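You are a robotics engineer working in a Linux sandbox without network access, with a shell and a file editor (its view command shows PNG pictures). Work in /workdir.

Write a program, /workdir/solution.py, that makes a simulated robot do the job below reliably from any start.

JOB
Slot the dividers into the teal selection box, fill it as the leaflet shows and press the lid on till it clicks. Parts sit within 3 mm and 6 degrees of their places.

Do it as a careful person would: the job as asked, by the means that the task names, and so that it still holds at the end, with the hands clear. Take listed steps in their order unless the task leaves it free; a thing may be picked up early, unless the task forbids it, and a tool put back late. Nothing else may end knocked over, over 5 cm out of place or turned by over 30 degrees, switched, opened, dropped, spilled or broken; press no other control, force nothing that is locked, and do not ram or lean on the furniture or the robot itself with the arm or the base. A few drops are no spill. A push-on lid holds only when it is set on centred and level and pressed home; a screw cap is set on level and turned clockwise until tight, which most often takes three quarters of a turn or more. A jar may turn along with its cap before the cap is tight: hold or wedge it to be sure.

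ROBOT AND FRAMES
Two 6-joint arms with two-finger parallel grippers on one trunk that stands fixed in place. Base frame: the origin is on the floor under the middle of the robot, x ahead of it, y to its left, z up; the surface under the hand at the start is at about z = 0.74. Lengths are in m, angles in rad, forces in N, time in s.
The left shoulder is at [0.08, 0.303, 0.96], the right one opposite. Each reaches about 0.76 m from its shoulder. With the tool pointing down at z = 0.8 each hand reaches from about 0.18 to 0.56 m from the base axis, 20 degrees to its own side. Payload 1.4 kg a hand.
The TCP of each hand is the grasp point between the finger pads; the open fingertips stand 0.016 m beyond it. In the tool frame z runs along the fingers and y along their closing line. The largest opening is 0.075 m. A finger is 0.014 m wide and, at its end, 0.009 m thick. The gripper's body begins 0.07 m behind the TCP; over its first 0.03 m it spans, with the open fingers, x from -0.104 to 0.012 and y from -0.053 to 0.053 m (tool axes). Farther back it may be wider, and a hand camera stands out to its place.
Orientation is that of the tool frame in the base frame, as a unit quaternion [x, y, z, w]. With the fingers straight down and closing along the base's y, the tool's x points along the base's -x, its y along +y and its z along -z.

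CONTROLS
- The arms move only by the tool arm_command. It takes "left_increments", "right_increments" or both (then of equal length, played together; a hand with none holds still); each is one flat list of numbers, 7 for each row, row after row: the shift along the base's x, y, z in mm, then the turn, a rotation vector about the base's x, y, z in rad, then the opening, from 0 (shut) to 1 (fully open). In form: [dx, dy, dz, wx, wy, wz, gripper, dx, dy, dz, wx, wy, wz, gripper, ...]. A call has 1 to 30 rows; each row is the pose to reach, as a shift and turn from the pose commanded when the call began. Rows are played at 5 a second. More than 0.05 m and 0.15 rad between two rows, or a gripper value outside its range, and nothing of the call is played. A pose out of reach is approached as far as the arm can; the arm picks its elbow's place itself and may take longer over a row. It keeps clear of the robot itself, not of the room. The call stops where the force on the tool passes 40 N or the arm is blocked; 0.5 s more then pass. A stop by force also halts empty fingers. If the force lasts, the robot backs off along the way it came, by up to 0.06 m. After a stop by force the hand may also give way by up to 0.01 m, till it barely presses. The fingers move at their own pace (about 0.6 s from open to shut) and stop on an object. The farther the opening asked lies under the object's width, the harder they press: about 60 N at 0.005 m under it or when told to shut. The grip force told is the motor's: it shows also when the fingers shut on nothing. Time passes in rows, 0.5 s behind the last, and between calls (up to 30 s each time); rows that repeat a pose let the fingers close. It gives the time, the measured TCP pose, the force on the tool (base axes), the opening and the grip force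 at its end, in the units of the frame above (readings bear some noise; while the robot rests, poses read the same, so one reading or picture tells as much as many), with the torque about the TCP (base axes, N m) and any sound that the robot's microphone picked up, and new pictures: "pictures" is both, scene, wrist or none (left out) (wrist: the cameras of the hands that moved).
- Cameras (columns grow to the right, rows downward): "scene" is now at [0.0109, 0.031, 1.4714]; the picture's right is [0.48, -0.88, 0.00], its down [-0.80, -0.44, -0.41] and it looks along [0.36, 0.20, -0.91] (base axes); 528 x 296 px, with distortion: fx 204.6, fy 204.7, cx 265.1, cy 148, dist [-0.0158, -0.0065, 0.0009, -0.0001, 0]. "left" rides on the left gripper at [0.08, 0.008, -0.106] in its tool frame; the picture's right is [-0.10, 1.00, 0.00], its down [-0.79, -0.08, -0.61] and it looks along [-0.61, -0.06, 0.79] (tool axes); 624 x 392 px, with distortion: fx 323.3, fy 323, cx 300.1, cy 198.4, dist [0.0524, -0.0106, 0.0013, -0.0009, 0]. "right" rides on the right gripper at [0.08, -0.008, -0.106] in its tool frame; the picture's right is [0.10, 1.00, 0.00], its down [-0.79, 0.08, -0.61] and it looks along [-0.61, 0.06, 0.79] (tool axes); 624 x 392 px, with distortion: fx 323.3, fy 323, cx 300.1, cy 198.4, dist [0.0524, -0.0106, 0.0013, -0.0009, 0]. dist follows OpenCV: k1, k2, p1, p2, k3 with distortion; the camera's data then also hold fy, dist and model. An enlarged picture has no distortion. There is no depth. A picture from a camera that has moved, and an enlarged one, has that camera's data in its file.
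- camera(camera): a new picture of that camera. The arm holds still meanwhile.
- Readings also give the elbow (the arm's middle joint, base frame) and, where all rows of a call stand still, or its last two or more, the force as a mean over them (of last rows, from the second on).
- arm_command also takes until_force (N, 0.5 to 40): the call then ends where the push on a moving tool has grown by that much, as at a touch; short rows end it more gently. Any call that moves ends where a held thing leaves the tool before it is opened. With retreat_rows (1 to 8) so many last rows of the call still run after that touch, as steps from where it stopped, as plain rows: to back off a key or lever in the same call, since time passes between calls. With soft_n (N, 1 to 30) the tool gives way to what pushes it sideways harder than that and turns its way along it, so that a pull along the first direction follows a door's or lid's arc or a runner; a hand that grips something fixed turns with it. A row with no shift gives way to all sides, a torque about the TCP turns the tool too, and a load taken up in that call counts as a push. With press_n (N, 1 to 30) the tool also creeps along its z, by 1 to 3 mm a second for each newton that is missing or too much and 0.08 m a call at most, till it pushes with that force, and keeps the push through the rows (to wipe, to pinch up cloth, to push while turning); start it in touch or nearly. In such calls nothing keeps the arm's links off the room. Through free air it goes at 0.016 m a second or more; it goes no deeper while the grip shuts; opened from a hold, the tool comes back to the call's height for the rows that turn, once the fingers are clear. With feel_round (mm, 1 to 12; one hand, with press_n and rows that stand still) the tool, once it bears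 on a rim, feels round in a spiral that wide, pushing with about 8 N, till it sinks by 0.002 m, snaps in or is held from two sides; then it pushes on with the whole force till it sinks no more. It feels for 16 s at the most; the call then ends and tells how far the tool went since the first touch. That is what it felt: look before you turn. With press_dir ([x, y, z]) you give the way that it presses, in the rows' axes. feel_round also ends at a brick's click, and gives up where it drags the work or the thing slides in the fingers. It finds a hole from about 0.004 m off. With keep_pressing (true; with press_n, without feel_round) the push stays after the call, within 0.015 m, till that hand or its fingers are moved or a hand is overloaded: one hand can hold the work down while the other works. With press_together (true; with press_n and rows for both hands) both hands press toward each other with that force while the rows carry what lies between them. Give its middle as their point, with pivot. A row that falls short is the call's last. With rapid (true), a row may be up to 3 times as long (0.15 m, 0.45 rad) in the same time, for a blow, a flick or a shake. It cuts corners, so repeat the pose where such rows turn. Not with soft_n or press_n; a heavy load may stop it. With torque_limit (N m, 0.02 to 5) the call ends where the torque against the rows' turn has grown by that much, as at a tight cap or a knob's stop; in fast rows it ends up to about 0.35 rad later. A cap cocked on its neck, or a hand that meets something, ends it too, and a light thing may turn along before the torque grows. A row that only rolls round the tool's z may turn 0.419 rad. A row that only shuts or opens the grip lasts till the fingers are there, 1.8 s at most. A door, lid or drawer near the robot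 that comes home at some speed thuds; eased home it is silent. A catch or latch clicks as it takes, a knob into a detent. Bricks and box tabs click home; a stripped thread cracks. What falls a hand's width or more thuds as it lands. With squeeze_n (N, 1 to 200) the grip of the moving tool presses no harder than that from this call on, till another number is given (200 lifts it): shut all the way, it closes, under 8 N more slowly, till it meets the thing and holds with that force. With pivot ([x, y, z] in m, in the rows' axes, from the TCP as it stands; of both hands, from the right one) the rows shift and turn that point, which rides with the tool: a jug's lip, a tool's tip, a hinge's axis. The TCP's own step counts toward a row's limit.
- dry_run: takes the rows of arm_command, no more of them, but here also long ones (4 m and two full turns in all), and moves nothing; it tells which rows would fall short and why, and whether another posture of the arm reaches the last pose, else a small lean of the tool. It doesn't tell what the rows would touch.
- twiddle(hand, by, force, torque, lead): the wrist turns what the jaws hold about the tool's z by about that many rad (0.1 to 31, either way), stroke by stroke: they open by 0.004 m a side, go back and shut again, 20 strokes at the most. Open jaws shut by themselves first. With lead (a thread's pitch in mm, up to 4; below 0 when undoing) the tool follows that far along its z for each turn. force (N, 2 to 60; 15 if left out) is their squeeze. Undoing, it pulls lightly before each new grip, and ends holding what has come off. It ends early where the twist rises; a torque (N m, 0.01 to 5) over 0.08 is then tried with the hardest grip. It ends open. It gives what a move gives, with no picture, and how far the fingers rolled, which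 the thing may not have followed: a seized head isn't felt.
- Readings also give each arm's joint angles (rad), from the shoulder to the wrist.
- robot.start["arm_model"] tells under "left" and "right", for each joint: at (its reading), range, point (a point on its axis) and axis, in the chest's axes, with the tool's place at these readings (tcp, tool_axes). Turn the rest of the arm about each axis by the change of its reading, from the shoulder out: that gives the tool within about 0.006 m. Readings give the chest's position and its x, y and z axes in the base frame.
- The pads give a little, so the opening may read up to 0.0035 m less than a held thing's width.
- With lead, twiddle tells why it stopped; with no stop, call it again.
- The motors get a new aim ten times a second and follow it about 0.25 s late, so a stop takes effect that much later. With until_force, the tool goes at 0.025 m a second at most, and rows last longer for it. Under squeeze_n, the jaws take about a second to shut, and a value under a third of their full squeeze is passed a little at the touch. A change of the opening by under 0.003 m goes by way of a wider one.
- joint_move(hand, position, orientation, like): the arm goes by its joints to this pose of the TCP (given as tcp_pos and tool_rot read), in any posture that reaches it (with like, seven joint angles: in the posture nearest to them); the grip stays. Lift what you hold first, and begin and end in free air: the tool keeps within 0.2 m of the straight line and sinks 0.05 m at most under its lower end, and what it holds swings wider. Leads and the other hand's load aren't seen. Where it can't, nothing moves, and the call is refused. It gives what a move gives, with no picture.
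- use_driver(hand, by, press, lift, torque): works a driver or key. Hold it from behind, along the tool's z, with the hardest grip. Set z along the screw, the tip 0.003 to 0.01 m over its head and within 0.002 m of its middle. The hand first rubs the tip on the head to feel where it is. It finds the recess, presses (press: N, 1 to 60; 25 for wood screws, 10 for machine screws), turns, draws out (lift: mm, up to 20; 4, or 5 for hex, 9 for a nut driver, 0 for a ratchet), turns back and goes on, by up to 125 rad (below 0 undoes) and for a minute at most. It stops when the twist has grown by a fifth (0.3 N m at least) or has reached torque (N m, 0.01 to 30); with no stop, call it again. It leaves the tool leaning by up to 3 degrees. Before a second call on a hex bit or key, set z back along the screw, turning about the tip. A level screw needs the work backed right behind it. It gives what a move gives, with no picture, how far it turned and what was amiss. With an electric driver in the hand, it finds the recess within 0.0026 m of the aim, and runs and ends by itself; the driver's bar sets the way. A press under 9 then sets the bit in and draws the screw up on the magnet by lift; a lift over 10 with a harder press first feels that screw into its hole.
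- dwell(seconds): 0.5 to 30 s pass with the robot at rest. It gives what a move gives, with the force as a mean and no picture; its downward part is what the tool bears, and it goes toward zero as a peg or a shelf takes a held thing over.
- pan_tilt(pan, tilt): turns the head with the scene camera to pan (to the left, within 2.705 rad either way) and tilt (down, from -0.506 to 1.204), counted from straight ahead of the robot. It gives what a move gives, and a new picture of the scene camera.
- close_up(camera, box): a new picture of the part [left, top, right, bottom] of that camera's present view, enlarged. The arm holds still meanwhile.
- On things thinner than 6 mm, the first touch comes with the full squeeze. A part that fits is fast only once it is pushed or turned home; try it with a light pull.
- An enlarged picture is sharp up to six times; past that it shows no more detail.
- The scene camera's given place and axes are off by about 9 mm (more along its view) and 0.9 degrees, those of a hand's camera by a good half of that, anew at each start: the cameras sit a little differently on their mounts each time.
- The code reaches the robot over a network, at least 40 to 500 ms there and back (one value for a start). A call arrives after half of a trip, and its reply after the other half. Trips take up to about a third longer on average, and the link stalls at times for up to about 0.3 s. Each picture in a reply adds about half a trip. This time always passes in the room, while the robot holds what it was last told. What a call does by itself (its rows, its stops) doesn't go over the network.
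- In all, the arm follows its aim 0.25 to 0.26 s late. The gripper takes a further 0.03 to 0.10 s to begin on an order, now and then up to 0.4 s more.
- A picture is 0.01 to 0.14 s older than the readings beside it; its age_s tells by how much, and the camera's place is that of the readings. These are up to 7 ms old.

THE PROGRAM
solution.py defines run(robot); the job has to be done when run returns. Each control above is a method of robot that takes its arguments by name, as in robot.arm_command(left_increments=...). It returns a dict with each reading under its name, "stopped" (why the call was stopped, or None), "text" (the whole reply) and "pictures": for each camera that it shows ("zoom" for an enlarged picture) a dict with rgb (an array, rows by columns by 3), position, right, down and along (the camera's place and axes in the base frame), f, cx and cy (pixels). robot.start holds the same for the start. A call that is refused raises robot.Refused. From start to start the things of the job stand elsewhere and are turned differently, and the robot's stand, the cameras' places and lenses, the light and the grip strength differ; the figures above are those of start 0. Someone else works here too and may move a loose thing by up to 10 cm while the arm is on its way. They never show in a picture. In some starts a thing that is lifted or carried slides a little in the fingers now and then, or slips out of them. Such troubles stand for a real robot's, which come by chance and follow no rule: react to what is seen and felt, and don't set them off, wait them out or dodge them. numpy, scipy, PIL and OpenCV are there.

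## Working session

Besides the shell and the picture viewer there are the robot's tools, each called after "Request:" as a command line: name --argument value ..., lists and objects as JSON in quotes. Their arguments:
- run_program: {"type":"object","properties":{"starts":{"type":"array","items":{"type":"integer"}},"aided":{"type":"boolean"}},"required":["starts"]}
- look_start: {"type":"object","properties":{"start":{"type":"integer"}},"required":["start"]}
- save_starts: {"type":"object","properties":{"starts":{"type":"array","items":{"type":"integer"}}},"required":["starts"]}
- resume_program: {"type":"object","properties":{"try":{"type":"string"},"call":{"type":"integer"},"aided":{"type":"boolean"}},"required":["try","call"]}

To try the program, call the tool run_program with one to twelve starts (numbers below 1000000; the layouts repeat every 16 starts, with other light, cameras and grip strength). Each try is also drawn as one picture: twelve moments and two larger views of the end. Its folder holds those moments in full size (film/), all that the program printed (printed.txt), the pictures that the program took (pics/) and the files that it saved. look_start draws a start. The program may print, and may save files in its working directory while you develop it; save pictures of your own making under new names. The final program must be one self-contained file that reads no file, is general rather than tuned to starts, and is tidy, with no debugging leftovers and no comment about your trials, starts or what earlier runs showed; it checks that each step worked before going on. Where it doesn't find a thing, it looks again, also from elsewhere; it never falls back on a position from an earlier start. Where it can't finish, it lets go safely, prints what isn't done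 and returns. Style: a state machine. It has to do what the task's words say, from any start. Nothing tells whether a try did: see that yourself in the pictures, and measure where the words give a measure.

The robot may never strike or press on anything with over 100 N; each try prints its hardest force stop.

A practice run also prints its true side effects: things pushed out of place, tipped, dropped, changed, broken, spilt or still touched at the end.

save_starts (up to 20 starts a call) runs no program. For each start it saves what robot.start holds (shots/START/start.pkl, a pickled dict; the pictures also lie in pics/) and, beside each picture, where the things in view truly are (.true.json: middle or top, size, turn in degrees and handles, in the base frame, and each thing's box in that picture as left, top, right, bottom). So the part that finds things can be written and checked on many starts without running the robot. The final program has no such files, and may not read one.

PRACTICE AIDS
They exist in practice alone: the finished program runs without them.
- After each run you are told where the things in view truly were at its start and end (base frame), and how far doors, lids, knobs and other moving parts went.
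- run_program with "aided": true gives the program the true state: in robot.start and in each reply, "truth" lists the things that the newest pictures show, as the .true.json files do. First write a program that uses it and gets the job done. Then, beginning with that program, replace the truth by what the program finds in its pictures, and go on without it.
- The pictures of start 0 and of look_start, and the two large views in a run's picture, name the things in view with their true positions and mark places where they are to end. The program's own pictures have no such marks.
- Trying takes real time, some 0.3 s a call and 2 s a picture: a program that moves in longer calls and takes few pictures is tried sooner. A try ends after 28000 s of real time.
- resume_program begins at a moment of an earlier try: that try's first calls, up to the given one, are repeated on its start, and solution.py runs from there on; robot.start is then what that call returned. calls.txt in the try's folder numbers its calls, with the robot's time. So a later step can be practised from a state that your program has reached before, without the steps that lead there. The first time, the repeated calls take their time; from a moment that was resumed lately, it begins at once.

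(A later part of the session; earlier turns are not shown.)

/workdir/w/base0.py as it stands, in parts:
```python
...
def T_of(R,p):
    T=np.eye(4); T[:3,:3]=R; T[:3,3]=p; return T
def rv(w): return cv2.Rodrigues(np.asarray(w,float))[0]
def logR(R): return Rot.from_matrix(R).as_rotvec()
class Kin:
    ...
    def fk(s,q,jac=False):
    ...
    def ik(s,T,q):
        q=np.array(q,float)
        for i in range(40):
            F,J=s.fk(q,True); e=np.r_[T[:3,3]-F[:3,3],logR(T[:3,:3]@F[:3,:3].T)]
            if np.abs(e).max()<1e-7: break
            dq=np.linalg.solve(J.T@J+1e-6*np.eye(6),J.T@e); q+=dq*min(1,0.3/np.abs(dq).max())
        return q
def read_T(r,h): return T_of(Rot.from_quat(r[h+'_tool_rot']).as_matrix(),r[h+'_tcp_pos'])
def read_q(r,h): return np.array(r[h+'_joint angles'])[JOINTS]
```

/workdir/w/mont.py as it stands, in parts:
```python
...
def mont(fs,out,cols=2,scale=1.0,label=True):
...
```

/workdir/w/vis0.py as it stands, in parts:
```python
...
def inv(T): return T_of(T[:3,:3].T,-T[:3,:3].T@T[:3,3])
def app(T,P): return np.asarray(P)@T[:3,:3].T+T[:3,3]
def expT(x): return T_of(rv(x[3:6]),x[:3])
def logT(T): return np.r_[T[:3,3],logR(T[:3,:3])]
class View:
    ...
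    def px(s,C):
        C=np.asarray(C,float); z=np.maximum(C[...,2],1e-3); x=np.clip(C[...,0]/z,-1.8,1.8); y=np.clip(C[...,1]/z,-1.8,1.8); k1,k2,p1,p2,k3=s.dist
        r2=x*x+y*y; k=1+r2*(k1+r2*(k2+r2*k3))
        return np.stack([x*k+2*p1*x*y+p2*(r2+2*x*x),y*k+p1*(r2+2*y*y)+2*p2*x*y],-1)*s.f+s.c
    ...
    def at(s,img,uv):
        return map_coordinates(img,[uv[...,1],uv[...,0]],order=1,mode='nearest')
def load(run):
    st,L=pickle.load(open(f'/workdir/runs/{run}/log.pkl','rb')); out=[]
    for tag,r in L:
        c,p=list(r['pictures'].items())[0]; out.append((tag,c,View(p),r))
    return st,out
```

View /workdir/w/b.png

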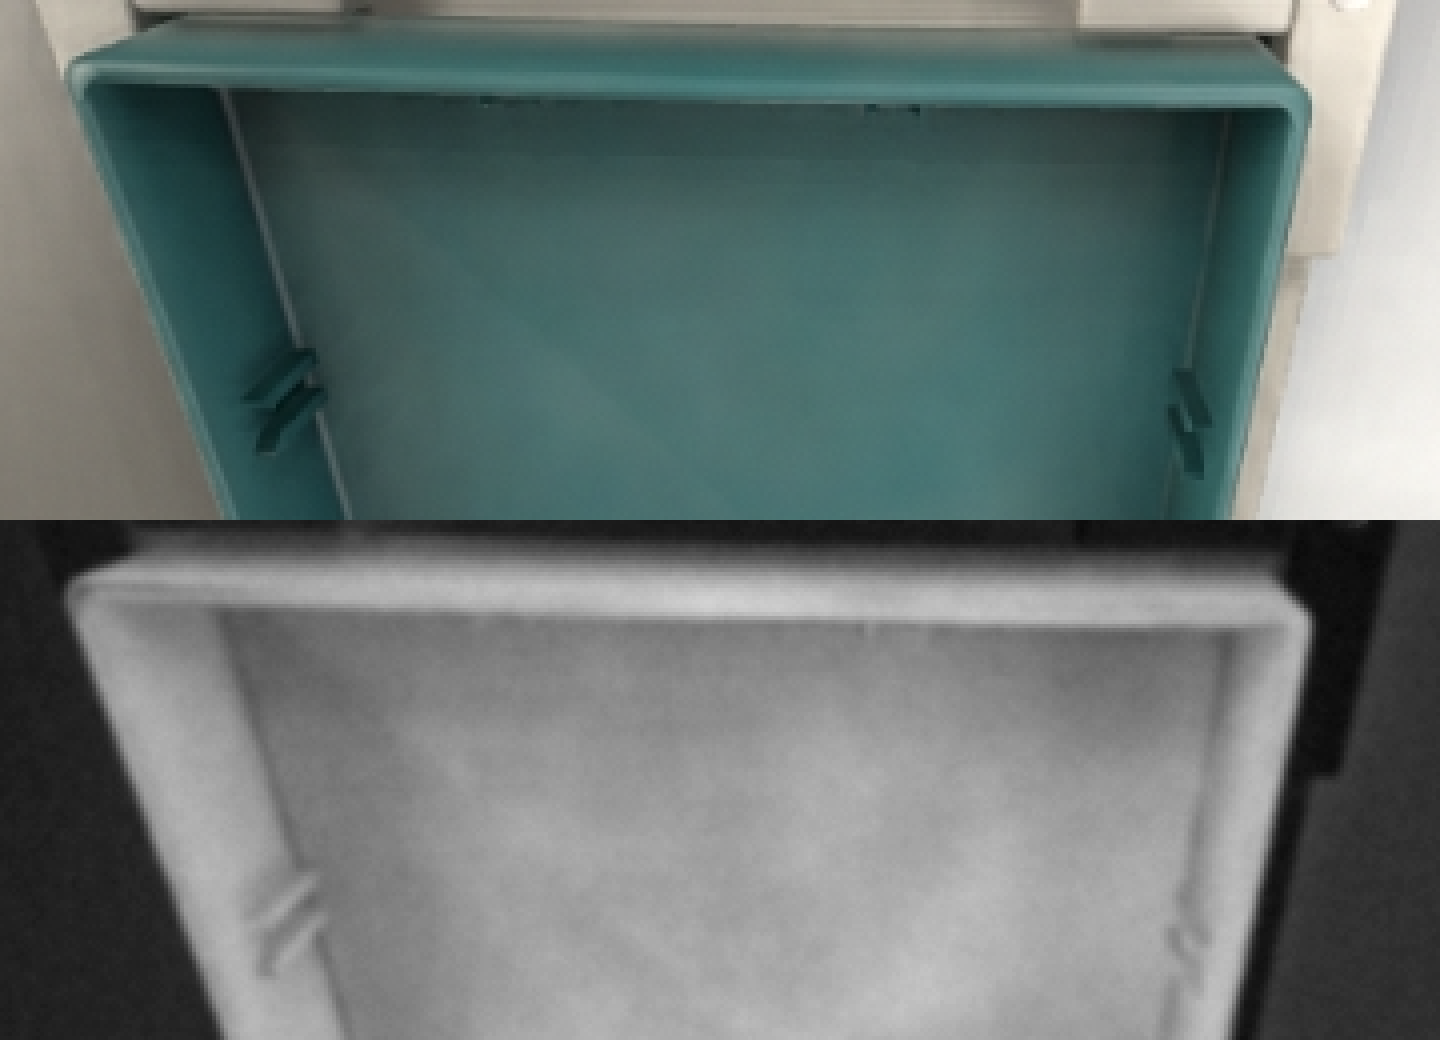

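```bash
cd /workdir/w; cat > box0.py <<'E'
from vis0 import *
from scipy.ndimage import gaussian_filter1d
G=dict(a=0.0795,r=0.0015,z=0.7835,b=0.078,zf=0.749)
SIDES=np.array([[1,0,0],[0,1,0],[-1,0,0],[0,-1,0]],float); Z=np.array([0,0,1.])
def finger_mask(v,c):
    m=np.zeros((v.h,v.w),np.uint8)
    dark=((v.teal<8)&(v.grey<125)).astype(np.uint8)
    poly=[(40,392),(25,340),(100,255),(195,135),(240,135),(235,310),(375,310),(372,145),(410,145),(490,250),(570,340),(560,392)]
    if c=='left': poly=[(600-x+8,y) for x,y in poly]
    cv2.fillPoly(m,[np.array(poly,np.int32)],1)
    return m.astype(np.float32)
def box_marks(eye,G=G):
    out=[]
    for i,n in enumerate(SIDES):
        t=np.cross(Z,n); s=np.linspace(-0.072,0.072,37)[:,None]
        c=n*G['a']+Z*G['z']; d=c-eye; d-=t*(d@t); d/=np.linalg.norm(d)
        o=np.cross(d,t); o*=np.sign(o@n)
        out_=eye@n-G['a']
        if out_<-0.004: out.append(('teal',c+o*G['r']+s*t,t,o,i))
        elif out_>0.004: out.append(('near',c-o*G['r']+s*t,t,-o,i))
        if out_<-0.02:
            s=s[np.abs(np.abs(s[:,0])-0.026)>0.009]
            P=n*G['b']+Z*G['zf']+s*t
            k=(G['z']-P[:,2])/(eye[2]-P[:,2]); Q=P+(eye-P)*k[:,None]
            P=P[np.abs(Q[:,:2]).max(1)<0.0765]
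            if len(P): out.append(('ridge',P,t,n,i))
    return out
def measure(v,Tco,marks,mask,reach):
    res=[]
    for kind,P,t,o,i in marks:
        uv=v.px(app(Tco,P)); tt=v.px(app(Tco,P+t*1e-3))-uv; tt/=np.linalg.norm(tt,axis=1)[:,None]
        nn=np.c_[tt[:,1],-tt[:,0]]; nn*=np.sign(np.sum(nn*(v.px(app(Tco,P+o*1e-3))-uv),1))[:,None]
        s=np.arange(-reach-4,reach+4.1,0.5)
        g=uv[:,None,None]+s[None,:,None,None]*nn[:,None,None]+np.arange(-2,3)[None,None,:,None]*tt[:,None,None]
        if kind=='teal': resp=-gaussian_filter1d(v.at(v.teal,g).mean(2),1.6,axis=1,order=1)*2; thr=2.5
        elif kind=='near': resp=-gaussian_filter1d(v.at(v.rgb[...,1],g).mean(2),1.6,axis=1,order=1)*2; thr=2.5
        else: resp=-gaussian_filter1d(v.at(v.rgb[...,0],g).mean(2),2.4,axis=1,order=2)*4; thr=0.8
        resp[:,:8]=0; resp[:,-8:]=0
        k=np.clip(resp.argmax(1),1,len(s)-2); j=np.arange(len(P)); a,b,c=resp[j,k-1],resp[j,k],resp[j,k+1]
        off=s[k]+0.25*(a-c)/np.minimum(a-2*b+c,-1e-6)
        hit=uv+off[:,None]*nn
        ok=(b>thr)&(k>8)&(k<len(s)-9)&(v.at(mask,hit)<0.1)&(hit[:,0]>4)&(hit[:,0]<v.w-5)&(hit[:,1]>4)&(hit[:,1]<v.h-5)
        res+= [(kind,P[m],hit[m],nn[m],i) for m in np.nonzero(ok)[0]]
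    return res
def solve(v,Tco,res,T0,sig,scale):
    P=np.array([r[1] for r in res]); hit=np.array([r[2] for r in res]); nn=np.array([r[3] for r in res])
    for it in range(6):
        f=lambda T: np.sum((v.px(app(T,P))-hit)*nn,1)
        e=f(Tco); J=np.array([(f(Tco@expT(np.eye(6)[i]*1e-5))-e)/1e-5 for i in range(6)]).T
        w=1/(1+(e/scale)**2)/scale**2
        H=J.T@(J*w[:,None])+np.diag(1/sig**2); g=J.T@(w*e)+logT(inv(T0)@Tco)/sig**2
        Tco=Tco@expT(-np.linalg.solve(H,g))
    return Tco,f(Tco),np.linalg.inv(H)
def coarse(v,Tco,mask,G=G):
    C=np.array([[x*0.081,y*0.081,z] for x in(-1,1) for y in (-1,1) for z in (0.755,0.785)])
    E=np.concatenate([C[i]+(C[j]-C[i])*np.linspace(0,1,9)[:,None] for i in range(8) for j in range(i)])
    S=4; pad=16; m=np.zeros((v.h//S+2*pad,v.w//S+2*pad),np.float32)
    cv2.fillConvexPoly(m,cv2.convexHull(np.round(v.px(app(Tco,E))/S+pad).astype(np.int32)),1)
    t=cv2.resize((np.where(v.teal>10,1.,-1.)*(1-mask)).astype(np.float32),(v.w//S,v.h//S),interpolation=cv2.INTER_AREA)
    sc=cv2.matchTemplate(m,t,cv2.TM_CCORR); y,x=np.unravel_index(sc.argmax(),sc.shape)
    du,dv=(pad-x)*S,(pad-y)*S
    return T_of(rv([-dv/v.f[1],du/v.f[0],0]),[0,0,0])@Tco
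def fit_box(v,c,Tco,G=G,first=True):
    mask=finger_mask(v,c); O=T_of(np.eye(3),[0,0,0.78])
    if first: Tco=coarse(v,Tco,mask)
    T0=Tco@O; sig=np.array([0.02]*3+[0.1]*3)
    for reach,scale in (((22,6),(12,3),(6,1.5)) if first else ())+((4,0.7),(3,0.5)):
        marks=box_marks(inv(Tco)[:3,3],G)
        if reach>8: marks=[m for m in marks if m[0]=='teal']
        res=measure(v,Tco,marks,mask,reach)
        r2=[(r[0],r[1]-O[:3,3],*r[2:]) for r in res]
        T,e,cov=solve(v,Tco@O,r2,T0,sig,scale); Tco=T@inv(O)
    return Tco,res,e,cov
def draw(v,res,e,k=2):
    im=cv2.resize(v.rgb[...,::-1].astype(np.uint8),None,fx=k,fy=k,interpolation=cv2.INTER_CUBIC)
    for r,x in zip(res,e): cv2.circle(im,tuple(np.round((r[2]+0.5)*k-0.5).astype(int).tolist()),2,(0,255,0) if abs(x)<0.7 else (0,0,255),-1)
    return im
BOX={1:(0.39,-0.015),2:(0.34,0.035),8:(0.29,-0.015)}
if __name__=='__main__':
    from mont import mont
    D={}; ims=[]
    for s in BOX:
        st,L=load(f'010_start{s}'); Tb=T_of(np.eye(3),[*BOX[s],0])
        for i,(tag,c,v,r) in enumerate(L):
            if tag!='box': continue
            Tco,res,e,cov=fit_box(v,c,inv(v.T)@Tb); D[s,i]=(Tco,res,e,cov)
            Tc=Tb@inv(Tco); Tt=read_T(r,c); err=(Tc@inv(v.T)@Tt)
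            if s==1: print(s,i,c,len(res),'rms %.2f'%np.median(np.abs(e)),'dp',np.round((err[:3,3]-Tt[:3,3])*1000,1),'dr',np.round(np.degrees(logR(err[:3,:3]@Tt[:3,:3].T)),1),'q',np.round(read_q(r,c),2),'sd',np.round(np.sqrt(np.diag(cov))*1000,1))
            if i%13==1: ims.append(draw(v,res,e,1))
    mont(ims[:9],'a.png',3,1); pickle.dump(D,open('D.pkl','wb'))
E
python3 box0.py
```

```text
1 0 right 165 rms 0.15 dp [-2.9 -7.4 -0.4] dr [-2.9  1.3 -0.9] q [0.63 0.49 1.51 1.03 1.51 1.24] sd [0.1 0.1 0.2 2.4 1.6 1. ]
1 1 right 126 rms 0.17 dp [-4.7 -9.2 -0.3] dr [-2.4  1.3 -0.9] q [0.68 0.74 1.37 0.96 1.72 1.01] sd [0.3 0.1 0.1 1.9 1.9 0.9]
1 2 right 151 rms 0.29 dp [-3.1 -8.4 -0.6] dr [-3.   1.2 -0.7] q [0.68 0.67 1.42 0.99 1.56 0.71] sd [0.1 0.1 0.1 2.4 1.  1. ]
1 3 right 144 rms 0.16 dp [ -3.3 -11.4  -0.5] dr [-2.6  1.  -0.7] q [0.83 0.69 1.36 0.99 1.79 0.85] sd [0.1 0.1 0.1 2.1 0.9 1.2]
1 4 right 140 rms 0.23 dp [-2.7 -9.3  0.4] dr [-2.9  0.7 -0.6] q [0.75 0.77 1.23 1.08 1.64 0.7 ] sd [0.1 0.1 0.1 2.4 1.1 1.1]
1 5 right 140 rms 0.18 dp [ -2.8 -11.8  -2.5] dr [-3.   0.8 -0.9] q [0.91 0.51 1.54 0.95 1.83 0.87] sd [0.1 0.1 0.1 2.4 1.  1.6]
1 6 right 111 rms 0.13 dp [-4.8 -9.2 -1. ] dr [-2.8  0.8 -0.6] q [0.71 0.77 1.3  0.94 1.69 0.78] sd [0.3 0.1 0.1 2.3 2.7 1.4]
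1 7 right 147 rms 0.27 dp [ -2.4 -12.6  -1.3] dr [-3.1  1.1 -1. ] q [0.83 0.57 1.54 0.88 1.76 0.48] sd [0.1 0.1 0.1 2.6 1.  1.1]
1 8 right 161 rms 0.21 dp [-0.3 -8.   3.5] dr [-3.8  0.6 -0.6] q [0.79 0.72 1.16 1.24 1.65 0.33] sd [0.1 0.1 0.2 3.2 1.6 1. ]
1 9 right 146 rms 0.16 dp [ -3.  -13.4  -1.9] dr [-2.5  1.4 -0.7] q [0.77 0.27 1.86 0.71 1.67 0.04] sd [0.2 0.2 0.4 2.7 1.9 1. ]
1 10 right 135 rms 0.19 dp [ -2.2 -14.5  -3. ] dr [-2.4  1.3 -0.7] q [ 0.68  0.24  1.95  0.61  1.61 -0.05] sd [0.2 0.2 0.3 2.  1.9 1.2]
1 11 right 132 rms 0.37 dp [-0.3 -3.6 -2.5] dr [-4.2 -0.3 -2.1] q [ 0.78  0.44  1.54  1.01  1.62 -0.2 ] sd [0.1 0.1 0.3 2.2 2.5 1.5]
1 12 right 80 rms 0.10 dp [ 3.9 21.4  0.2] dr [-2.5  1.6 -0.7] q [ 0.76  0.74  1.36  0.88  1.5  -0.58] sd [0.2 0.3 0.1 2.9 3.7 1.5]
1 13 right 139 rms 0.37 dp [  5.4 -11.5   2.2] dr [-2.6  1.  -0.7] q [ 0.76  0.76  1.27  1.06  1.59 -0.84] sd [0.1 0.1 0.1 1.1 2.8 1. ]
1 14 right 33 rms 0.17 dp [ 15.5 -13.4 -10.4] dr [-9.6  6.1 -5.4] q [ 0.65  0.48  1.82  0.6   1.36 -0.9 ] sd [ 1.6  1.5  1.8 11.  14.3  7.7]
1 15 right 154 rms 0.20 dp [  5.8 -16.2  -1.8] dr [-2.8  1.1 -1.1] q [ 0.67  0.6   1.62  0.74  1.33 -0.9 ] sd [0.1 0.1 0.1 0.8 2.1 1. ]
1 16 right 164 rms 0.39 dp [  5.5 -11.1   1.2] dr [-2.5  1.8 -0.3] q [ 0.66  0.66  1.27  1.14  1.45 -0.87] sd [0.1 0.1 0.2 1.3 2.7 1.3]
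1 17 right 76 rms 0.13 dp [-23.6  -7.4  -4.5] dr [ -8.7 -13.   -5.6] q [ 0.73  0.62  1.53  0.9   1.54 -0.87] sd [0.9 0.3 0.7 5.4 6.3 2.2]
1 18 right 132 rms 0.22 dp [  8.1 -11.1  -1.3] dr [-2.8  1.2 -0.5] q [ 0.71  0.74  1.35  1.02  1.31 -1.27] sd [0.1 0.1 0.1 1.2 1.8 1.2]
1 19 right 71 rms 0.23 dp [  0.8  -0.1 -24.4] dr [-2.2 -1.1 -0.7] q [ 0.57  0.74  1.26  1.16  1.27 -1.55] sd [0.2 0.5 0.9 7.1 3.7 1.1]
1 25 left 148 rms 0.19 dp [0.2 0.2 0.8] dr [ 0.6 -0.   1.6] q [0.69 0.71 1.32 1.02 1.58 1.3 ] sd [0.1 0.1 0.1 2.  1.4 1.1]
1 26 left 144 rms 0.28 dp [-2.5  1.1 -1. ] dr [-0.5  0.   1.4] q [0.86 0.71 1.32 1.03 1.84 1.18] sd [0.1 0.1 0.1 2.3 1.  1.1]
1 27 left 164 rms 0.17 dp [-4.1 -1.5 -0.2] dr [ 0.8 -0.1  1.4] q [0.67 0.68 1.35 1.07 1.55 0.76] sd [0.1 0.1 0.1 2.2 1.2 0.8]
1 28 left 164 rms 0.30 dp [-3.8  0.6 -0.5] dr [-0.3 -0.1  1.2] q [0.88 0.85 1.02 1.24 1.75 0.9 ] sd [0.1 0.1 0.1 2.2 1.2 1. ]
1 29 left 141 rms 0.19 dp [-4.2  1.6 -0.8] dr [ 0.3 -0.1  1.4] q [0.88 0.6  1.36 1.14 1.76 0.94] sd [0.1 0.1 0.1 2.6 1.  1.5]
1 30 left 131 rms 0.15 dp [-6.5  0.3 -1.3] dr [ 0.3 -0.1  1.2] q [0.86 0.59 1.4  1.1  1.76 0.83] sd [0.1 0.1 0.1 2.7 1.  1.7]
1 31 left 166 rms 0.18 dp [-4.8 -0.5  0.8] dr [ 0.8 -0.1  1.4] q [0.71 0.72 1.31 1.07 1.63 0.74] sd [0.  0.1 0.1 2.1 1.1 0.8]
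1 32 left 143 rms 0.19 dp [-3.9  2.9 -0.6] dr [-0.2  0.1  1.6] q [0.82 0.86 1.   1.18 1.75 0.48] sd [0.1 0.1 0.1 2.  1.7 1.3]
1 33 left 141 rms 0.07 dp [-5.2  3.3 -1.2] dr [ 0.7 -0.3  1.7] q [0.91 0.56 1.42 1.07 1.74 0.44] sd [0.2 0.1 0.3 3.  1.6 1.3]
1 34 left 144 rms 0.15 dp [-4.6  4.2 -0.6] dr [0.6 0.5 1.5] q [ 0.66  0.54  1.57  0.81  1.47 -0.03] sd [0.1 0.1 0.2 1.8 1.7 1.2]
1 35 left 137 rms 0.08 dp [-4.3  3.8 -1.2] dr [ 0.2 -0.2  1.5] q [0.85 0.83 1.09 1.16 1.69 0.03] sd [0.1 0.1 0.1 1.7 1.5 1. ]
1 36 left 157 rms 0.17 dp [-5.8  5.7 -0.9] dr [0.6 0.3 1.4] q [ 0.69  0.62  1.51  0.8   1.46 -0.38] sd [0.1 0.1 0.2 0.9 2.2 0.8]
1 37 left 122 rms 0.21 dp [-4.   7.7  0.1] dr [-0.1 -0.5  1.7] q [ 0.77  0.98  0.84  1.25  1.5  -0.47] sd [0.1 0.3 0.1 2.6 2.3 1.1]
1 38 left 136 rms 0.18 dp [-3.6  7.  -0.8] dr [ 0.1 -1.   2. ] q [ 0.79  0.94  0.87  1.38  1.59 -0.81] sd [0.1 0.  0.1 1.1 3.3 1.1]
1 39 left 161 rms 0.24 dp [-5.1  8.1 -0.2] dr [0.3 0.2 1.5] q [ 0.61  0.56  1.54  0.98  1.31 -1.  ] sd [0.1 0.1 0.1 1.  2.5 1.4]
1 40 left 152 rms 0.21 dp [-6.4  7.  -1.1] dr [ 0.1 -0.4  1.1] q [ 0.81  0.56  1.48  0.95  1.51 -0.82] sd [0.1 0.1 0.1 1.4 2.8 1. ]
1 41 left 132 rms 0.17 dp [-3.1  9.5  0.4] dr [0.3 0.8 1.2] q [ 0.65  0.45  1.71  0.77  1.39 -0.93] sd [0.1 0.1 0.1 1.  2.2 1.5]
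1 42 left 126 rms 0.23 dp [-5.3  7.7 -1.6] dr [ 0.  -0.5  1.4] q [ 0.78  0.47  1.62  0.78  1.47 -0.83] sd [0.1 0.2 0.1 1.3 2.8 1.3]
1 43 left 150 rms 0.29 dp [-2.5  7.8  0.1] dr [-0.1  0.   1.4] q [ 0.62  0.81  1.03  1.25  1.24 -1.32] sd [0.1 0.1 0.2 1.4 2.2 1.3]
1 44 left 120 rms 0.36 dp [ 0.4  7.3 -0. ] dr [1.2 1.6 0.4] q [ 0.88  0.69  1.4   0.98  1.52 -1.24] sd [0.2 0.3 0.1 4.2 3.  2.4]
```

View /workdir/w/a.png

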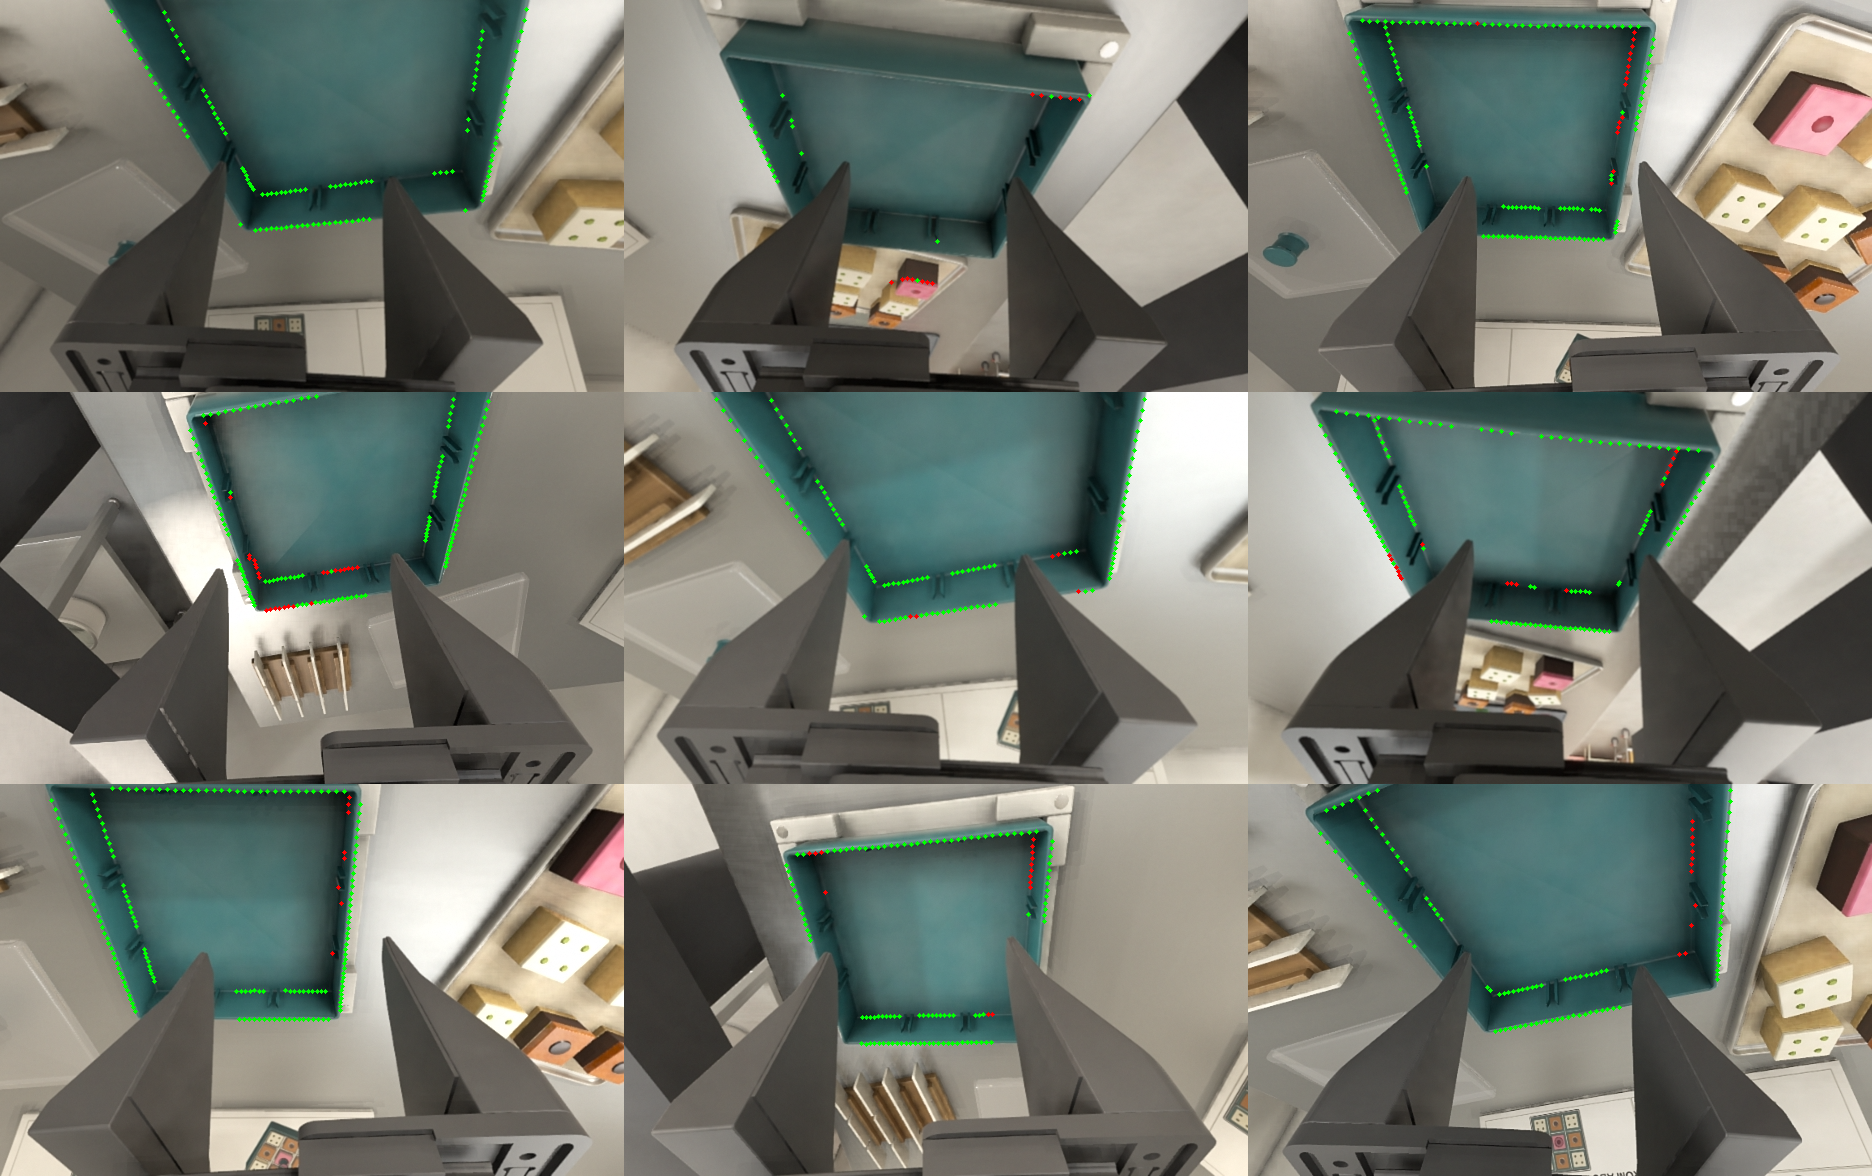

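```bash
cd /workdir/w; cat > t2.py <<'E'
from box0 import *
from scipy.optimize import least_squares
D=pickle.load(open('D.pkl','rb')); LL={s:load(f'010_start{s}') for s in BOX}
# refit with neighbour's error as the first guess
good={}
for s in BOX:
    st,L=LL[s]; Tb=T_of(np.eye(3),[*BOX[s],0])
    for h in('left','right'):
        ks=[k for k in D if k[0]==s and L[k[1]][1]==h]
        E={k:logT(inv(read_T(L[k[1]][3],h))@Tb@inv(D[k][0])@inv(L[k[1]][2].T)@read_T(L[k[1]][3],h)) for k in ks}
        W={k:Tb@inv(D[k][0])@inv(L[k[1]][2].T) for k in ks}
        med=np.median([logT(W[k]) for k in ks if len(D[k][1])>110],0)
        for k in ks:
            v=L[k[1]][2]
            if len(D[k][1])<110 or np.linalg.norm(logT(W[k])[3:]-med[3:])>0.03:
                near=min((j for j in ks if j!=k and len(D[j][1])>=110 and np.linalg.norm(logT(W[j])[3:]-med[3:])<0.03),key=lambda j:abs(j[1]-k[1]))
                T=inv(W[near]@v.T)@Tb
                for _ in range(3):
                    O=T_of(np.eye(3),[0,0,0.78]); res=measure(v,T,box_marks(inv(T)[:3,3]),finger_mask(v,h),7)
                    T,e,cov=solve(v,T@O,[(r[0],r[1]-O[:3,3],*r[2:]) for r in res],T@O,np.array([.01]*3+[.02]*3),2); T=T@inv(O)
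                D[k]=fit_box(v,h,T,first=False)
            if len(D[k][1])>100: good[k]=D[k]
print(len(good),len(D))
# geometry bundle (linearised, poses marginalised)
names=['a','r','b','zf','zn','bias_t','bias_n']
H=np.zeros((7,7)); g=np.zeros(7); O=T_of(np.eye(3),[0,0,0.78])
for k,(T,res,e,cov) in good.items():
    v=LL[k[0]][1][k[1]][2]; P=np.array([r[1] for r in res]); hit=np.array([r[2] for r in res]); nn=np.array([r[3] for r in res])
    kind=np.array([r[0] for r in res]); n=SIDES[[r[4] for r in res]]
    f=lambda T,P: np.sum((v.px(app(T,P))-hit)*nn,1)
    e=f(T,P); J=np.array([(f(T@O@expT(np.eye(6)[i]*1e-5)@inv(O),P)-e)/1e-5 for i in range(6)]).T
    rim=(kind!='ridge')[:,None]; cen=P-n*(np.sum(P*n,1)-G['a'])[:,None]; cen[:,2]=G['z']; o=(P-cen)/G['r']
    dP=[n*rim,o*rim,n*~rim,Z*~rim,Z*(kind=='near')[:,None]]
    Jg=np.array([(f(T,P+d*1e-5)-e)/1e-5/1000 for d in dP]+[(kind=='teal')*1.,(kind=='near')*1.]).T
    w=1/(1+(e/0.5)**2); A=J.T@(J*w[:,None]); B=J.T@(Jg*w[:,None])
    H+=Jg.T@(Jg*w[:,None])-B.T@np.linalg.solve(A,B); g+=Jg.T@(w*e)-B.T@np.linalg.solve(A,J.T@(w*e))
for use in ([1,2,3],[1,2,3,5,6],[1,2,3,4,5,6]):
    x=-np.linalg.solve(H[np.ix_(use,use)],g[use]); print([names[i] for i in use],x,np.sqrt(np.diag(np.linalg.inv(H[np.ix_(use,use)])))*0.3)
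pickle.dump(good,open('D2.pkl','wb'))
E
python3 t2.py
cat > t3.py <<'E'
from box0 import *
from scipy.optimize import least_squares
D=pickle.load(open('D2.pkl','rb')); LL={s:load(f'010_start{s}') for s in BOX}
np.set_printoptions(precision=2,linewidth=200)
def grav(K,q):
    T,J=K.fk(q,True); return J[2]
for s in BOX:
    st,L=LL[s]; Tb=T_of(np.eye(3),[*BOX[s],0])
    for h in('right','left'):
        K=Kin(st,h); ks=[k for k in D if k[0]==s and L[k[1]][1]==h]; dat=[]
        M=np.mean([logT(inv(read_T(L[k[1]][3],h))@L[k[1]][2].T) for k in ks],0); M=expT(M)
        qp=None
        for k in ks:
            r=L[k[1]][3]; Tt=L[k[1]][2].T@inv(M); q=K.ik(Tt,read_q(r,h)); prev=read_q(L[k[1]-1][3],h)
            dat.append((q,Tb@inv(D[k][0]),np.linalg.cholesky(np.linalg.inv(D[k][3]+np.diag([1e-4]*3+[1e-3]*3)**2)).T,np.sign(q-prev)))
        O=T_of(np.eye(3),[*BOX[s],0.78])
        def model(x,q,sg):
            return expT(x[12:18])@K.fk(q+x[:6]+x[18:24]*grav(K,q)+x[24:30]*sg+x[30:36]*(q-dat[5][0]))@expT(x[6:12])@M
        def errs(x): return np.array([logT(inv(O)@model(x,q,sg)@inv(Tc)@O) for q,Tc,W,sg in dat])
        for name,sig in (('off+cam',[.05]*6+[.005]*3+[.01]*3+[1e-6]*24),('+base',[.05]*6+[.005]*3+[.01]*3+[.005]*3+[.02]*3+[1e-6]*18),('+grav',[.05]*6+[.005]*3+[.01]*3+[1e-6]*6+[.05]*6+[1e-6]*12),('+lash',[.05]*6+[.005]*3+[.01]*3+[1e-6]*12+[.01]*6+[1e-6]*6),('+gain',[.05]*6+[.005]*3+[.01]*3+[1e-6]*18+[.02]*6),('all',[.05]*6+[.005]*3+[.01]*3+[.003]*3+[.01]*3+[.05]*6+[.01]*6+[.02]*6)):
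            sig=np.array(sig); act=sig>1e-5
            def F(y):
                x=np.zeros(36); x[act]=y; return np.r_[np.concatenate([d[2]@e for d,e in zip(dat,errs(x))]),y/sig[act]]
            o=least_squares(F,np.zeros(act.sum()),loss='soft_l1',f_scale=2,max_nfev=8); x=np.zeros(36); x[act]=o.x; e=errs(x)
            print(s,h,name,'cost %.0f'%o.cost,'rms',e.std(0)*1000, '' if name not in('off+cam','+grav','+lash') else x[act]*1000)
E
python3 t3.py
```

```text
118 120
['r', 'b', 'zf'] [-0.024  -0.9264  1.5257] [0.0189 0.0202 0.0283]
['r', 'b', 'zf', 'bias_t', 'bias_n'] [-0.3571 -1.2235  1.3968 -0.0995  1.2868] [0.0386 0.0327 0.0417 0.0427 0.1099]
['r', 'b', 'zf', 'zn', 'bias_t', 'bias_n'] [-0.3255 -1.1954  1.4047 -0.3095 -0.0952  1.3128] [0.043  0.0367 0.042  0.185  0.0428 0.111 ]
1 right off+cam cost 2665 rms [3.64 1.74 1.5  6.27 5.84 4.17] [-6.91  3.97  7.68  7.21  4.1   0.89  8.51 -6.93 -3.65  1.3   2.71  1.19]
1 right +base cost 2605 rms [1.99 1.85 1.93 6.38 5.88 4.2 ] 
1 right +grav cost 2632 rms [3.61 1.72 1.5  6.26 5.82 4.17] [-6.88  3.81  7.54  7.14  4.09  0.9   8.47 -6.87 -3.88  1.29  2.68  1.2  -0.   -1.28 -1.89 -0.04 -0.01 -0.  ]
1 right +lash cost 1267 rms [0.75 1.15 1.09 5.78 6.06 2.62] [-12.17   5.98  10.32  10.     7.95   0.92   4.61  -4.35  -4.2    1.17   3.23   1.11  -3.01  -3.55  -0.44  -0.36  -2.87  -0.7 ]
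1 right +gain cost 2614 rms [3.59 1.7  1.42 6.29 5.73 4.65] 
1 right all cost 1503 rms [0.72 1.23 1.25 6.3  6.14 3.45] 
1 left off+cam cost 1764 rms [2.08 1.26 0.81 7.03 8.8  5.15] [-5.37  1.13  3.89  3.73  2.23  2.08  5.31 -1.09 -3.1   0.05 -0.09 -2.03]
1 left +base cost 922 rms [1.02 1.17 0.58 6.95 8.78 5.14] 
1 left +grav cost 1779 rms [2.02 1.28 0.81 7.03 8.8  5.15] [-5.33  0.91  3.64  3.57  2.21  2.09  5.25 -1.2  -3.37  0.08 -0.09 -2.04 -0.   -0.31 -0.89  0.   -0.05 -0.  ]
1 left +lash cost 1281 rms [1.56 0.94 0.75 6.22 8.22 5.  ] [-4.26  1.59  3.81  3.3   1.45  1.9   4.54 -1.7  -1.25  0.29 -0.19 -1.82 -1.55 -0.86  0.33 -1.17 -0.06 -0.39]
1 left +gain cost 1701 rms [2.03 1.28 0.82 7.04 8.72 5.59] 
1 left all cost 1251 rms [1.02 1.04 0.56 6.35 8.56 5.19] 
2 right off+cam cost 1438 rms [ 1.13  1.47  1.38  8.58 10.13  5.25] [-10.03   3.54   7.88   5.83  -4.05   8.3   -2.65  -2.06  -0.84  -3.1   -3.34   8.38]
2 right +base cost 2485 rms [ 1.17  1.82  1.22  9.15 13.44  6.01] 
2 right +grav cost 1449 rms [ 1.11  1.45  1.37  8.57 10.13  5.24] [-9.87  3.15  7.42  5.54 -4.17  8.21 -2.64 -2.13 -1.05 -3.1  -3.41  8.3   0.   -1.21 -1.97 -0.15 -0.14 -0.01]
2 right +lash cost 1789 rms [ 0.97  1.21  1.54  7.38 10.69  5.5 ] [-9.81  3.29  8.65  6.99 -2.6   6.85 -2.07 -2.05 -2.36 -2.61 -3.17  6.93 -3.77  1.5   2.67 -0.63 -3.05 -2.28]
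2 right +gain cost 1217 rms [1.16 1.1  1.43 8.46 9.33 8.94] 
2 right all cost 2431 rms [ 1.03  1.73  1.23  8.88 13.28  6.11] 
2 left off+cam cost 2866 rms [ 1.79  2.79  2.1   6.8  12.1   6.92] [-28.28  14.42  26.74  25.42  17.34   4.13  -6.54   4.87  -4.29  -1.82   8.36  -4.43]
2 left +base cost 3589 rms [ 2.33  3.47  2.87  8.06 11.51  7.23] 
2 left +grav cost 2976 rms [ 1.77  2.84  2.1   6.78 12.02  6.91] [-28.18  14.07  26.42  25.25  17.22   4.1   -6.8    4.88  -4.8   -1.79   8.28  -4.41   0.    -3.95  -6.34   0.11  -0.12  -0.  ]
2 left +lash cost 3248 rms [ 2.28  2.41  1.98  9.21 13.22  7.31] [-21.15  11.51  21.74  20.17  13.5    2.94  -4.8    4.8   -2.59  -0.87   4.01  -3.18  -4.09  -1.68   3.84  -4.44   0.09  -2.27]
2 left +gain cost 2579 rms [ 1.55  2.98  2.01  6.99 12.46  7.49] 
2 left all cost 3631 rms [ 1.97  3.22  2.64  8.43 11.82  7.21] 
8 right off+cam cost 4288 rms [ 1.62  1.59  1.18 13.23 11.36  5.02] [-1.23  1.93  4.51  3.12 -2.51  3.14  7.2  -0.22 -0.26 -0.57 -0.04  3.15]
8 right +base cost 4290 rms [ 1.59  2.12  1.1  13.11 11.04  5.19] 
8 right +grav cost 4339 rms [ 1.62  1.63  1.18 13.31 11.36  5.04] [-1.12  1.81  4.18  2.89 -2.28  2.89  7.31 -0.2  -0.31 -0.51 -0.06  2.9  -0.   -0.61 -0.98 -0.   -0.02 -0.  ]
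8 right +lash cost 4238 rms [ 1.52  1.16  1.32 13.58 11.01  4.94] [-1.75  2.    4.43  2.96 -2.31  3.15  6.87 -0.73  0.23 -0.49 -0.04  3.18 -1.07 -1.57  0.75 -0.63 -1.1  -1.89]
8 right +gain cost 4147 rms [ 1.59  1.61  1.17 13.01 11.46  5.92] 
8 right all cost 4120 rms [ 1.58  1.65  1.11 13.58 10.5   5.21] 
8 left off+cam cost 1929 rms [2.67 1.29 0.89 7.01 4.82 3.38] [-7.66  4.19 11.94 12.15  9.37 -3.95  1.15  5.25 -8.58 -1.39  2.02  3.72]
8 left +base cost 2169 rms [1.77 1.85 1.51 7.18 4.96 3.31] 
8 left +grav cost 1924 rms [2.64 1.26 0.89 7.01 4.79 3.38] [-7.64  3.99 11.6  11.89  9.34 -3.93  1.14  5.19 -8.73 -1.39  1.98  3.7  -0.   -1.13 -2.79  0.05 -0.08  0.  ]
8 left +lash cost 2090 rms [2.8  1.93 0.76 6.64 5.38 3.33] [-7.98  4.43 12.   12.    8.53 -3.56  0.72  6.57 -7.48 -1.19  1.73  3.27 -0.94 -0.66  1.38 -0.89  1.98  1.25]
8 left +gain cost 1868 rms [2.43 1.68 0.86 6.6  4.83 4.07] 
8 left all cost 2761 rms [2.35 1.24 0.99 7.06 5.35 3.06] 
```

```bash
cd /workdir/w; sed -i "s/G=dict(a=0.0795,r=0.0015,z=0.7835,b=0.078,zf=0.749)/G=dict(a=0.0795,r=0.0015,z=0.7835,b=0.0771,zf=0.7505)/" box0.py
cat > t3.py <<'E'
from box0 import *
D=pickle.load(open('D2.pkl','rb')); LL={s:load(f'010_start{s}') for s in BOX}
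np.set_printoptions(precision=1,linewidth=220)
for k in D:
    t,c,v,r=LL[k[0]][1][k[1]]; D[k]=fit_box(v,c,D[k][0],first=False)
pickle.dump(D,open('D3.pkl','wb'))
def grav(K,q):
    T,J=K.fk(q,True); return J[2]
for s in BOX:
    st,L=LL[s]; Tb=T_of(np.eye(3),[*BOX[s],0])
    for h in('right','left'):
        K=Kin(st,h); ks=[k for k in D if k[0]==s and L[k[1]][1]==h]; dat=[]
        M=np.mean([logT(inv(read_T(L[k[1]][3],h))@L[k[1]][2].T) for k in ks],0); M=expT(M)
        for k in ks:
            r=L[k[1]][3]; Tt=L[k[1]][2].T@inv(M); q=K.ik(Tt,read_q(r,h)); prev=read_q(L[k[1]-1][3],h)
            dat.append((q,Tb@inv(D[k][0]),np.linalg.cholesky(np.linalg.inv(D[k][3]*4+np.diag([2e-4]*3+[2e-3]*3)**2)).T,np.sign(q-prev),grav(K,q)))
        O=T_of(np.eye(3),[*BOX[s],0.78])
        def model(x,q,sg,g):
            return O@expT(x[12:18])@inv(O)@K.fk(q+x[:6]+x[18:24]*g+x[24:30]*sg+x[30:36]*(q-dat[5][0]))@expT(x[6:12])@M
        def errs(x): return np.array([logT(inv(O)@model(x,q,sg,g)@inv(Tc)@O) for q,Tc,W,sg,g in dat])
        A=[.05]*6+[.005]*3+[.01]*3; B=[.005]*3+[.05]*3; N=[0]*6
        for name,sig in (('off+cam',A+N*4),('+base',A+B+N*3),('+grav',A+N+[.1]*6+N*2),('+lash',A+N*2+[.01]*6+N),('base+lash',A+B+N+[.01]*6+N),('all',A+B+[.1]*6+[.01]*6+[.02]*6)):
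            sig=np.array(sig); act=sig>1e-5; y=np.zeros(act.sum())
            def full(y): x=np.zeros(36); x[act]=y*sig[act]; return x
            F=lambda y: np.concatenate([d[2]@e for d,e in zip(dat,errs(full(y)))])
            for it in range(3):
                e=F(y); J=np.array([(F(y+d*1e-4)-e)/1e-4 for d in np.eye(len(y))]).T; w=1/(1+(e/3)**2) if it else np.ones(len(e))
                y-=np.linalg.solve(J.T@(J*w[:,None])+np.eye(len(y)),J.T@(w*e)+y)
            x=full(y); e=errs(x)
            print(s,h,name.ljust(9),'cost %5.0f'%np.sum(F(y)**2),'rms',e.std(0)*1000, '' if name not in('base+lash','off+cam') else x[act]*1000)
E
python3 t3.py
```

```text
1 right off+cam   cost  2433 rms [0.9 1.7 1.7 6.4 5.5 2.9] [ -8.3  31.1  -0.5   8.   22.5   1.4   3.1  -4.2 -12.7  -4.6   5.1   0.8]
1 right +base     cost   938 rms [0.8 1.  0.8 3.4 4.4 3.4] 
1 right +grav     cost  1351 rms [0.7 1.6 0.9 5.4 5.  3. ] 
1 right +lash     cost   911 rms [0.7 1.2 0.7 4.6 4.1 1.7] 
1 right base+lash cost   247 rms [0.4 0.6 0.4 2.6 3.2 1.9] [-12.1  14.4   6.7  33.7  12.8  18.5   5.2  -3.7  -7.   -2.5  -3.1   1.4   7.2   5.5   0.1  -4.8 -12.9  20.8  -3.1  -1.2   0.2  -2.4  -3.6  -0.7]
1 right all       cost   207 rms [0.4 0.6 0.3 2.6 3.  2.1] 
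1 left off+cam   cost   909 rms [1.  0.9 0.7 4.7 4.6 3.8] [-5.8 -5.4 19.6 -8.5  1.  19.2  3.5 -2.4 -2.3 -4.8 -4.4 -0.4]
1 left +base     cost   804 rms [0.9 1.  0.6 4.6 4.2 3.7] 
1 left +grav     cost   841 rms [1.  0.9 0.6 4.2 3.9 3.8] 
1 left +lash     cost   620 rms [0.9 0.7 0.6 3.8 3.7 2.8] 
1 left base+lash cost   454 rms [0.8 0.7 0.4 3.3 3.4 2.8] [ -8.7   1.2   8.9  -7.9  -7.3  27.8   3.3  -1.9  -3.9  -3.3  -5.2  -0.8  -1.7   2.3  -1.4  12.3  -4.6 -11.8  -2.9  -0.5   0.7  -1.2  -2.5  -2. ]
1 left all       cost   311 rms [0.7 0.6 0.4 2.4 3.4 2.4] 
2 right off+cam   cost   873 rms [1.  0.8 1.1 5.4 6.6 3.5] [-12.6   0.6  29.  -16.2 -13.9  29.5  -3.8  -5.1  -4.3 -10.4  -9.    2.1]
2 right +base     cost   816 rms [1.  0.8 1.1 5.8 6.2 3. ] 
2 right +grav     cost   737 rms [1.  0.8 0.9 4.9 5.  3.4] 
2 right +lash     cost   373 rms [0.7 0.6 1.  4.3 6.1 2.8] 
2 right base+lash cost   252 rms [0.6 0.7 0.8 4.5 5.3 2.4] [-15.9  10.5  12.4 -12.7 -20.3  38.4  -3.3  -5.   -2.5 -11.   -8.    2.4  -1.6  -3.    1.7  -8.   -4.8  12.9  -2.7  -1.    0.2  -1.7  -2.6  -1.4]
2 right all       cost   161 rms [0.6 0.6 0.6 3.8 5.2 2.1] 
2 left off+cam   cost  4420 rms [ 1.5  3.5  1.9  7.6 15.3  7.3] [-45.6  35.7 -48.5  96.8   3.6 -24.4  -5.    0.7   3.5   1.5  10.6   0.9]
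2 left +base     cost   879 rms [ 1.   1.9  1.6  7.7 10.8  7.8] 
2 left +grav     cost  1818 rms [ 1.1  2.9  2.3 10.7 13.3  7.4] 
2 left +lash     cost  2669 rms [ 1.2  2.9  1.7  9.5 12.5  6.9] 
2 left base+lash cost   465 rms [ 0.9  1.7  1.6  8.6 11.   7.6] [-50.2   5.3  29.9  67.4 -12.2  12.8  -2.6   2.4  -0.5  -0.2  -0.   -0.9  14.5 -11.5   3.3   5.3 -11.2 -44.7  -3.   -1.9  -0.   -2.   -4.3  -2.8]
2 left all       cost   303 rms [ 0.7  1.6  1.6  9.6 12.2  7.9] 
8 right off+cam   cost  1094 rms [1.2 0.7 0.9 3.5 7.1 3.3] [ -8.3 -14.1  45.1 -39.7 -14.5  71.9   4.9  -3.1  -2.3   0.1  10.2   3.4]
8 right +base     cost   986 rms [1.2 0.8 0.8 3.4 6.8 3. ] 
8 right +grav     cost   886 rms [1.1 0.8 0.7 3.7 5.7 3.3] 
8 right +lash     cost   718 rms [0.9 0.5 0.8 3.6 6.8 2.7] 
8 right base+lash cost   559 rms [0.9 0.6 0.5 3.3 6.3 2.2] [-14.5  11.7  10.6 -22.4 -23.9  71.7   5.3  -3.2  -1.7  -2.6  11.4   3.4  -2.2  -3.5   1.7  -1.1 -15.4   5.1  -2.8  -0.6  -0.   -1.3  -3.   -1.6]
8 right all       cost   525 rms [0.9 0.4 0.5 3.4 5.9 2.1] 
8 left off+cam   cost  1402 rms [1.1 1.2 0.8 7.9 8.9 3.2] [-16.3   7.3  11.5  13.4  13.2 -27.8  -1.7   0.7 -10.   -3.    7.9   1. ]
8 left +base     cost   721 rms [1.  0.7 0.6 5.8 3.6 2.8] 
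8 left +grav     cost   808 rms [0.9 0.9 0.7 5.  4.7 3.1] 
8 left +lash     cost   655 rms [0.6 0.9 0.7 4.1 3.4 1.8] 
8 left base+lash cost   195 rms [0.5 0.4 0.4 4.3 2.1 1.7] [-22.4   2.7  11.4  27.7  -0.9  -9.6  -0.    1.5 -11.6  -1.9  -3.6   0.1   3.5  -2.9  -3.6  12.8  -8.6 -24.7  -3.7  -1.4  -0.5  -2.9  -2.8  -1.8]
8 left all       cost   144 rms [0.5 0.3 0.4 3.2 2.4 1.6] 
```

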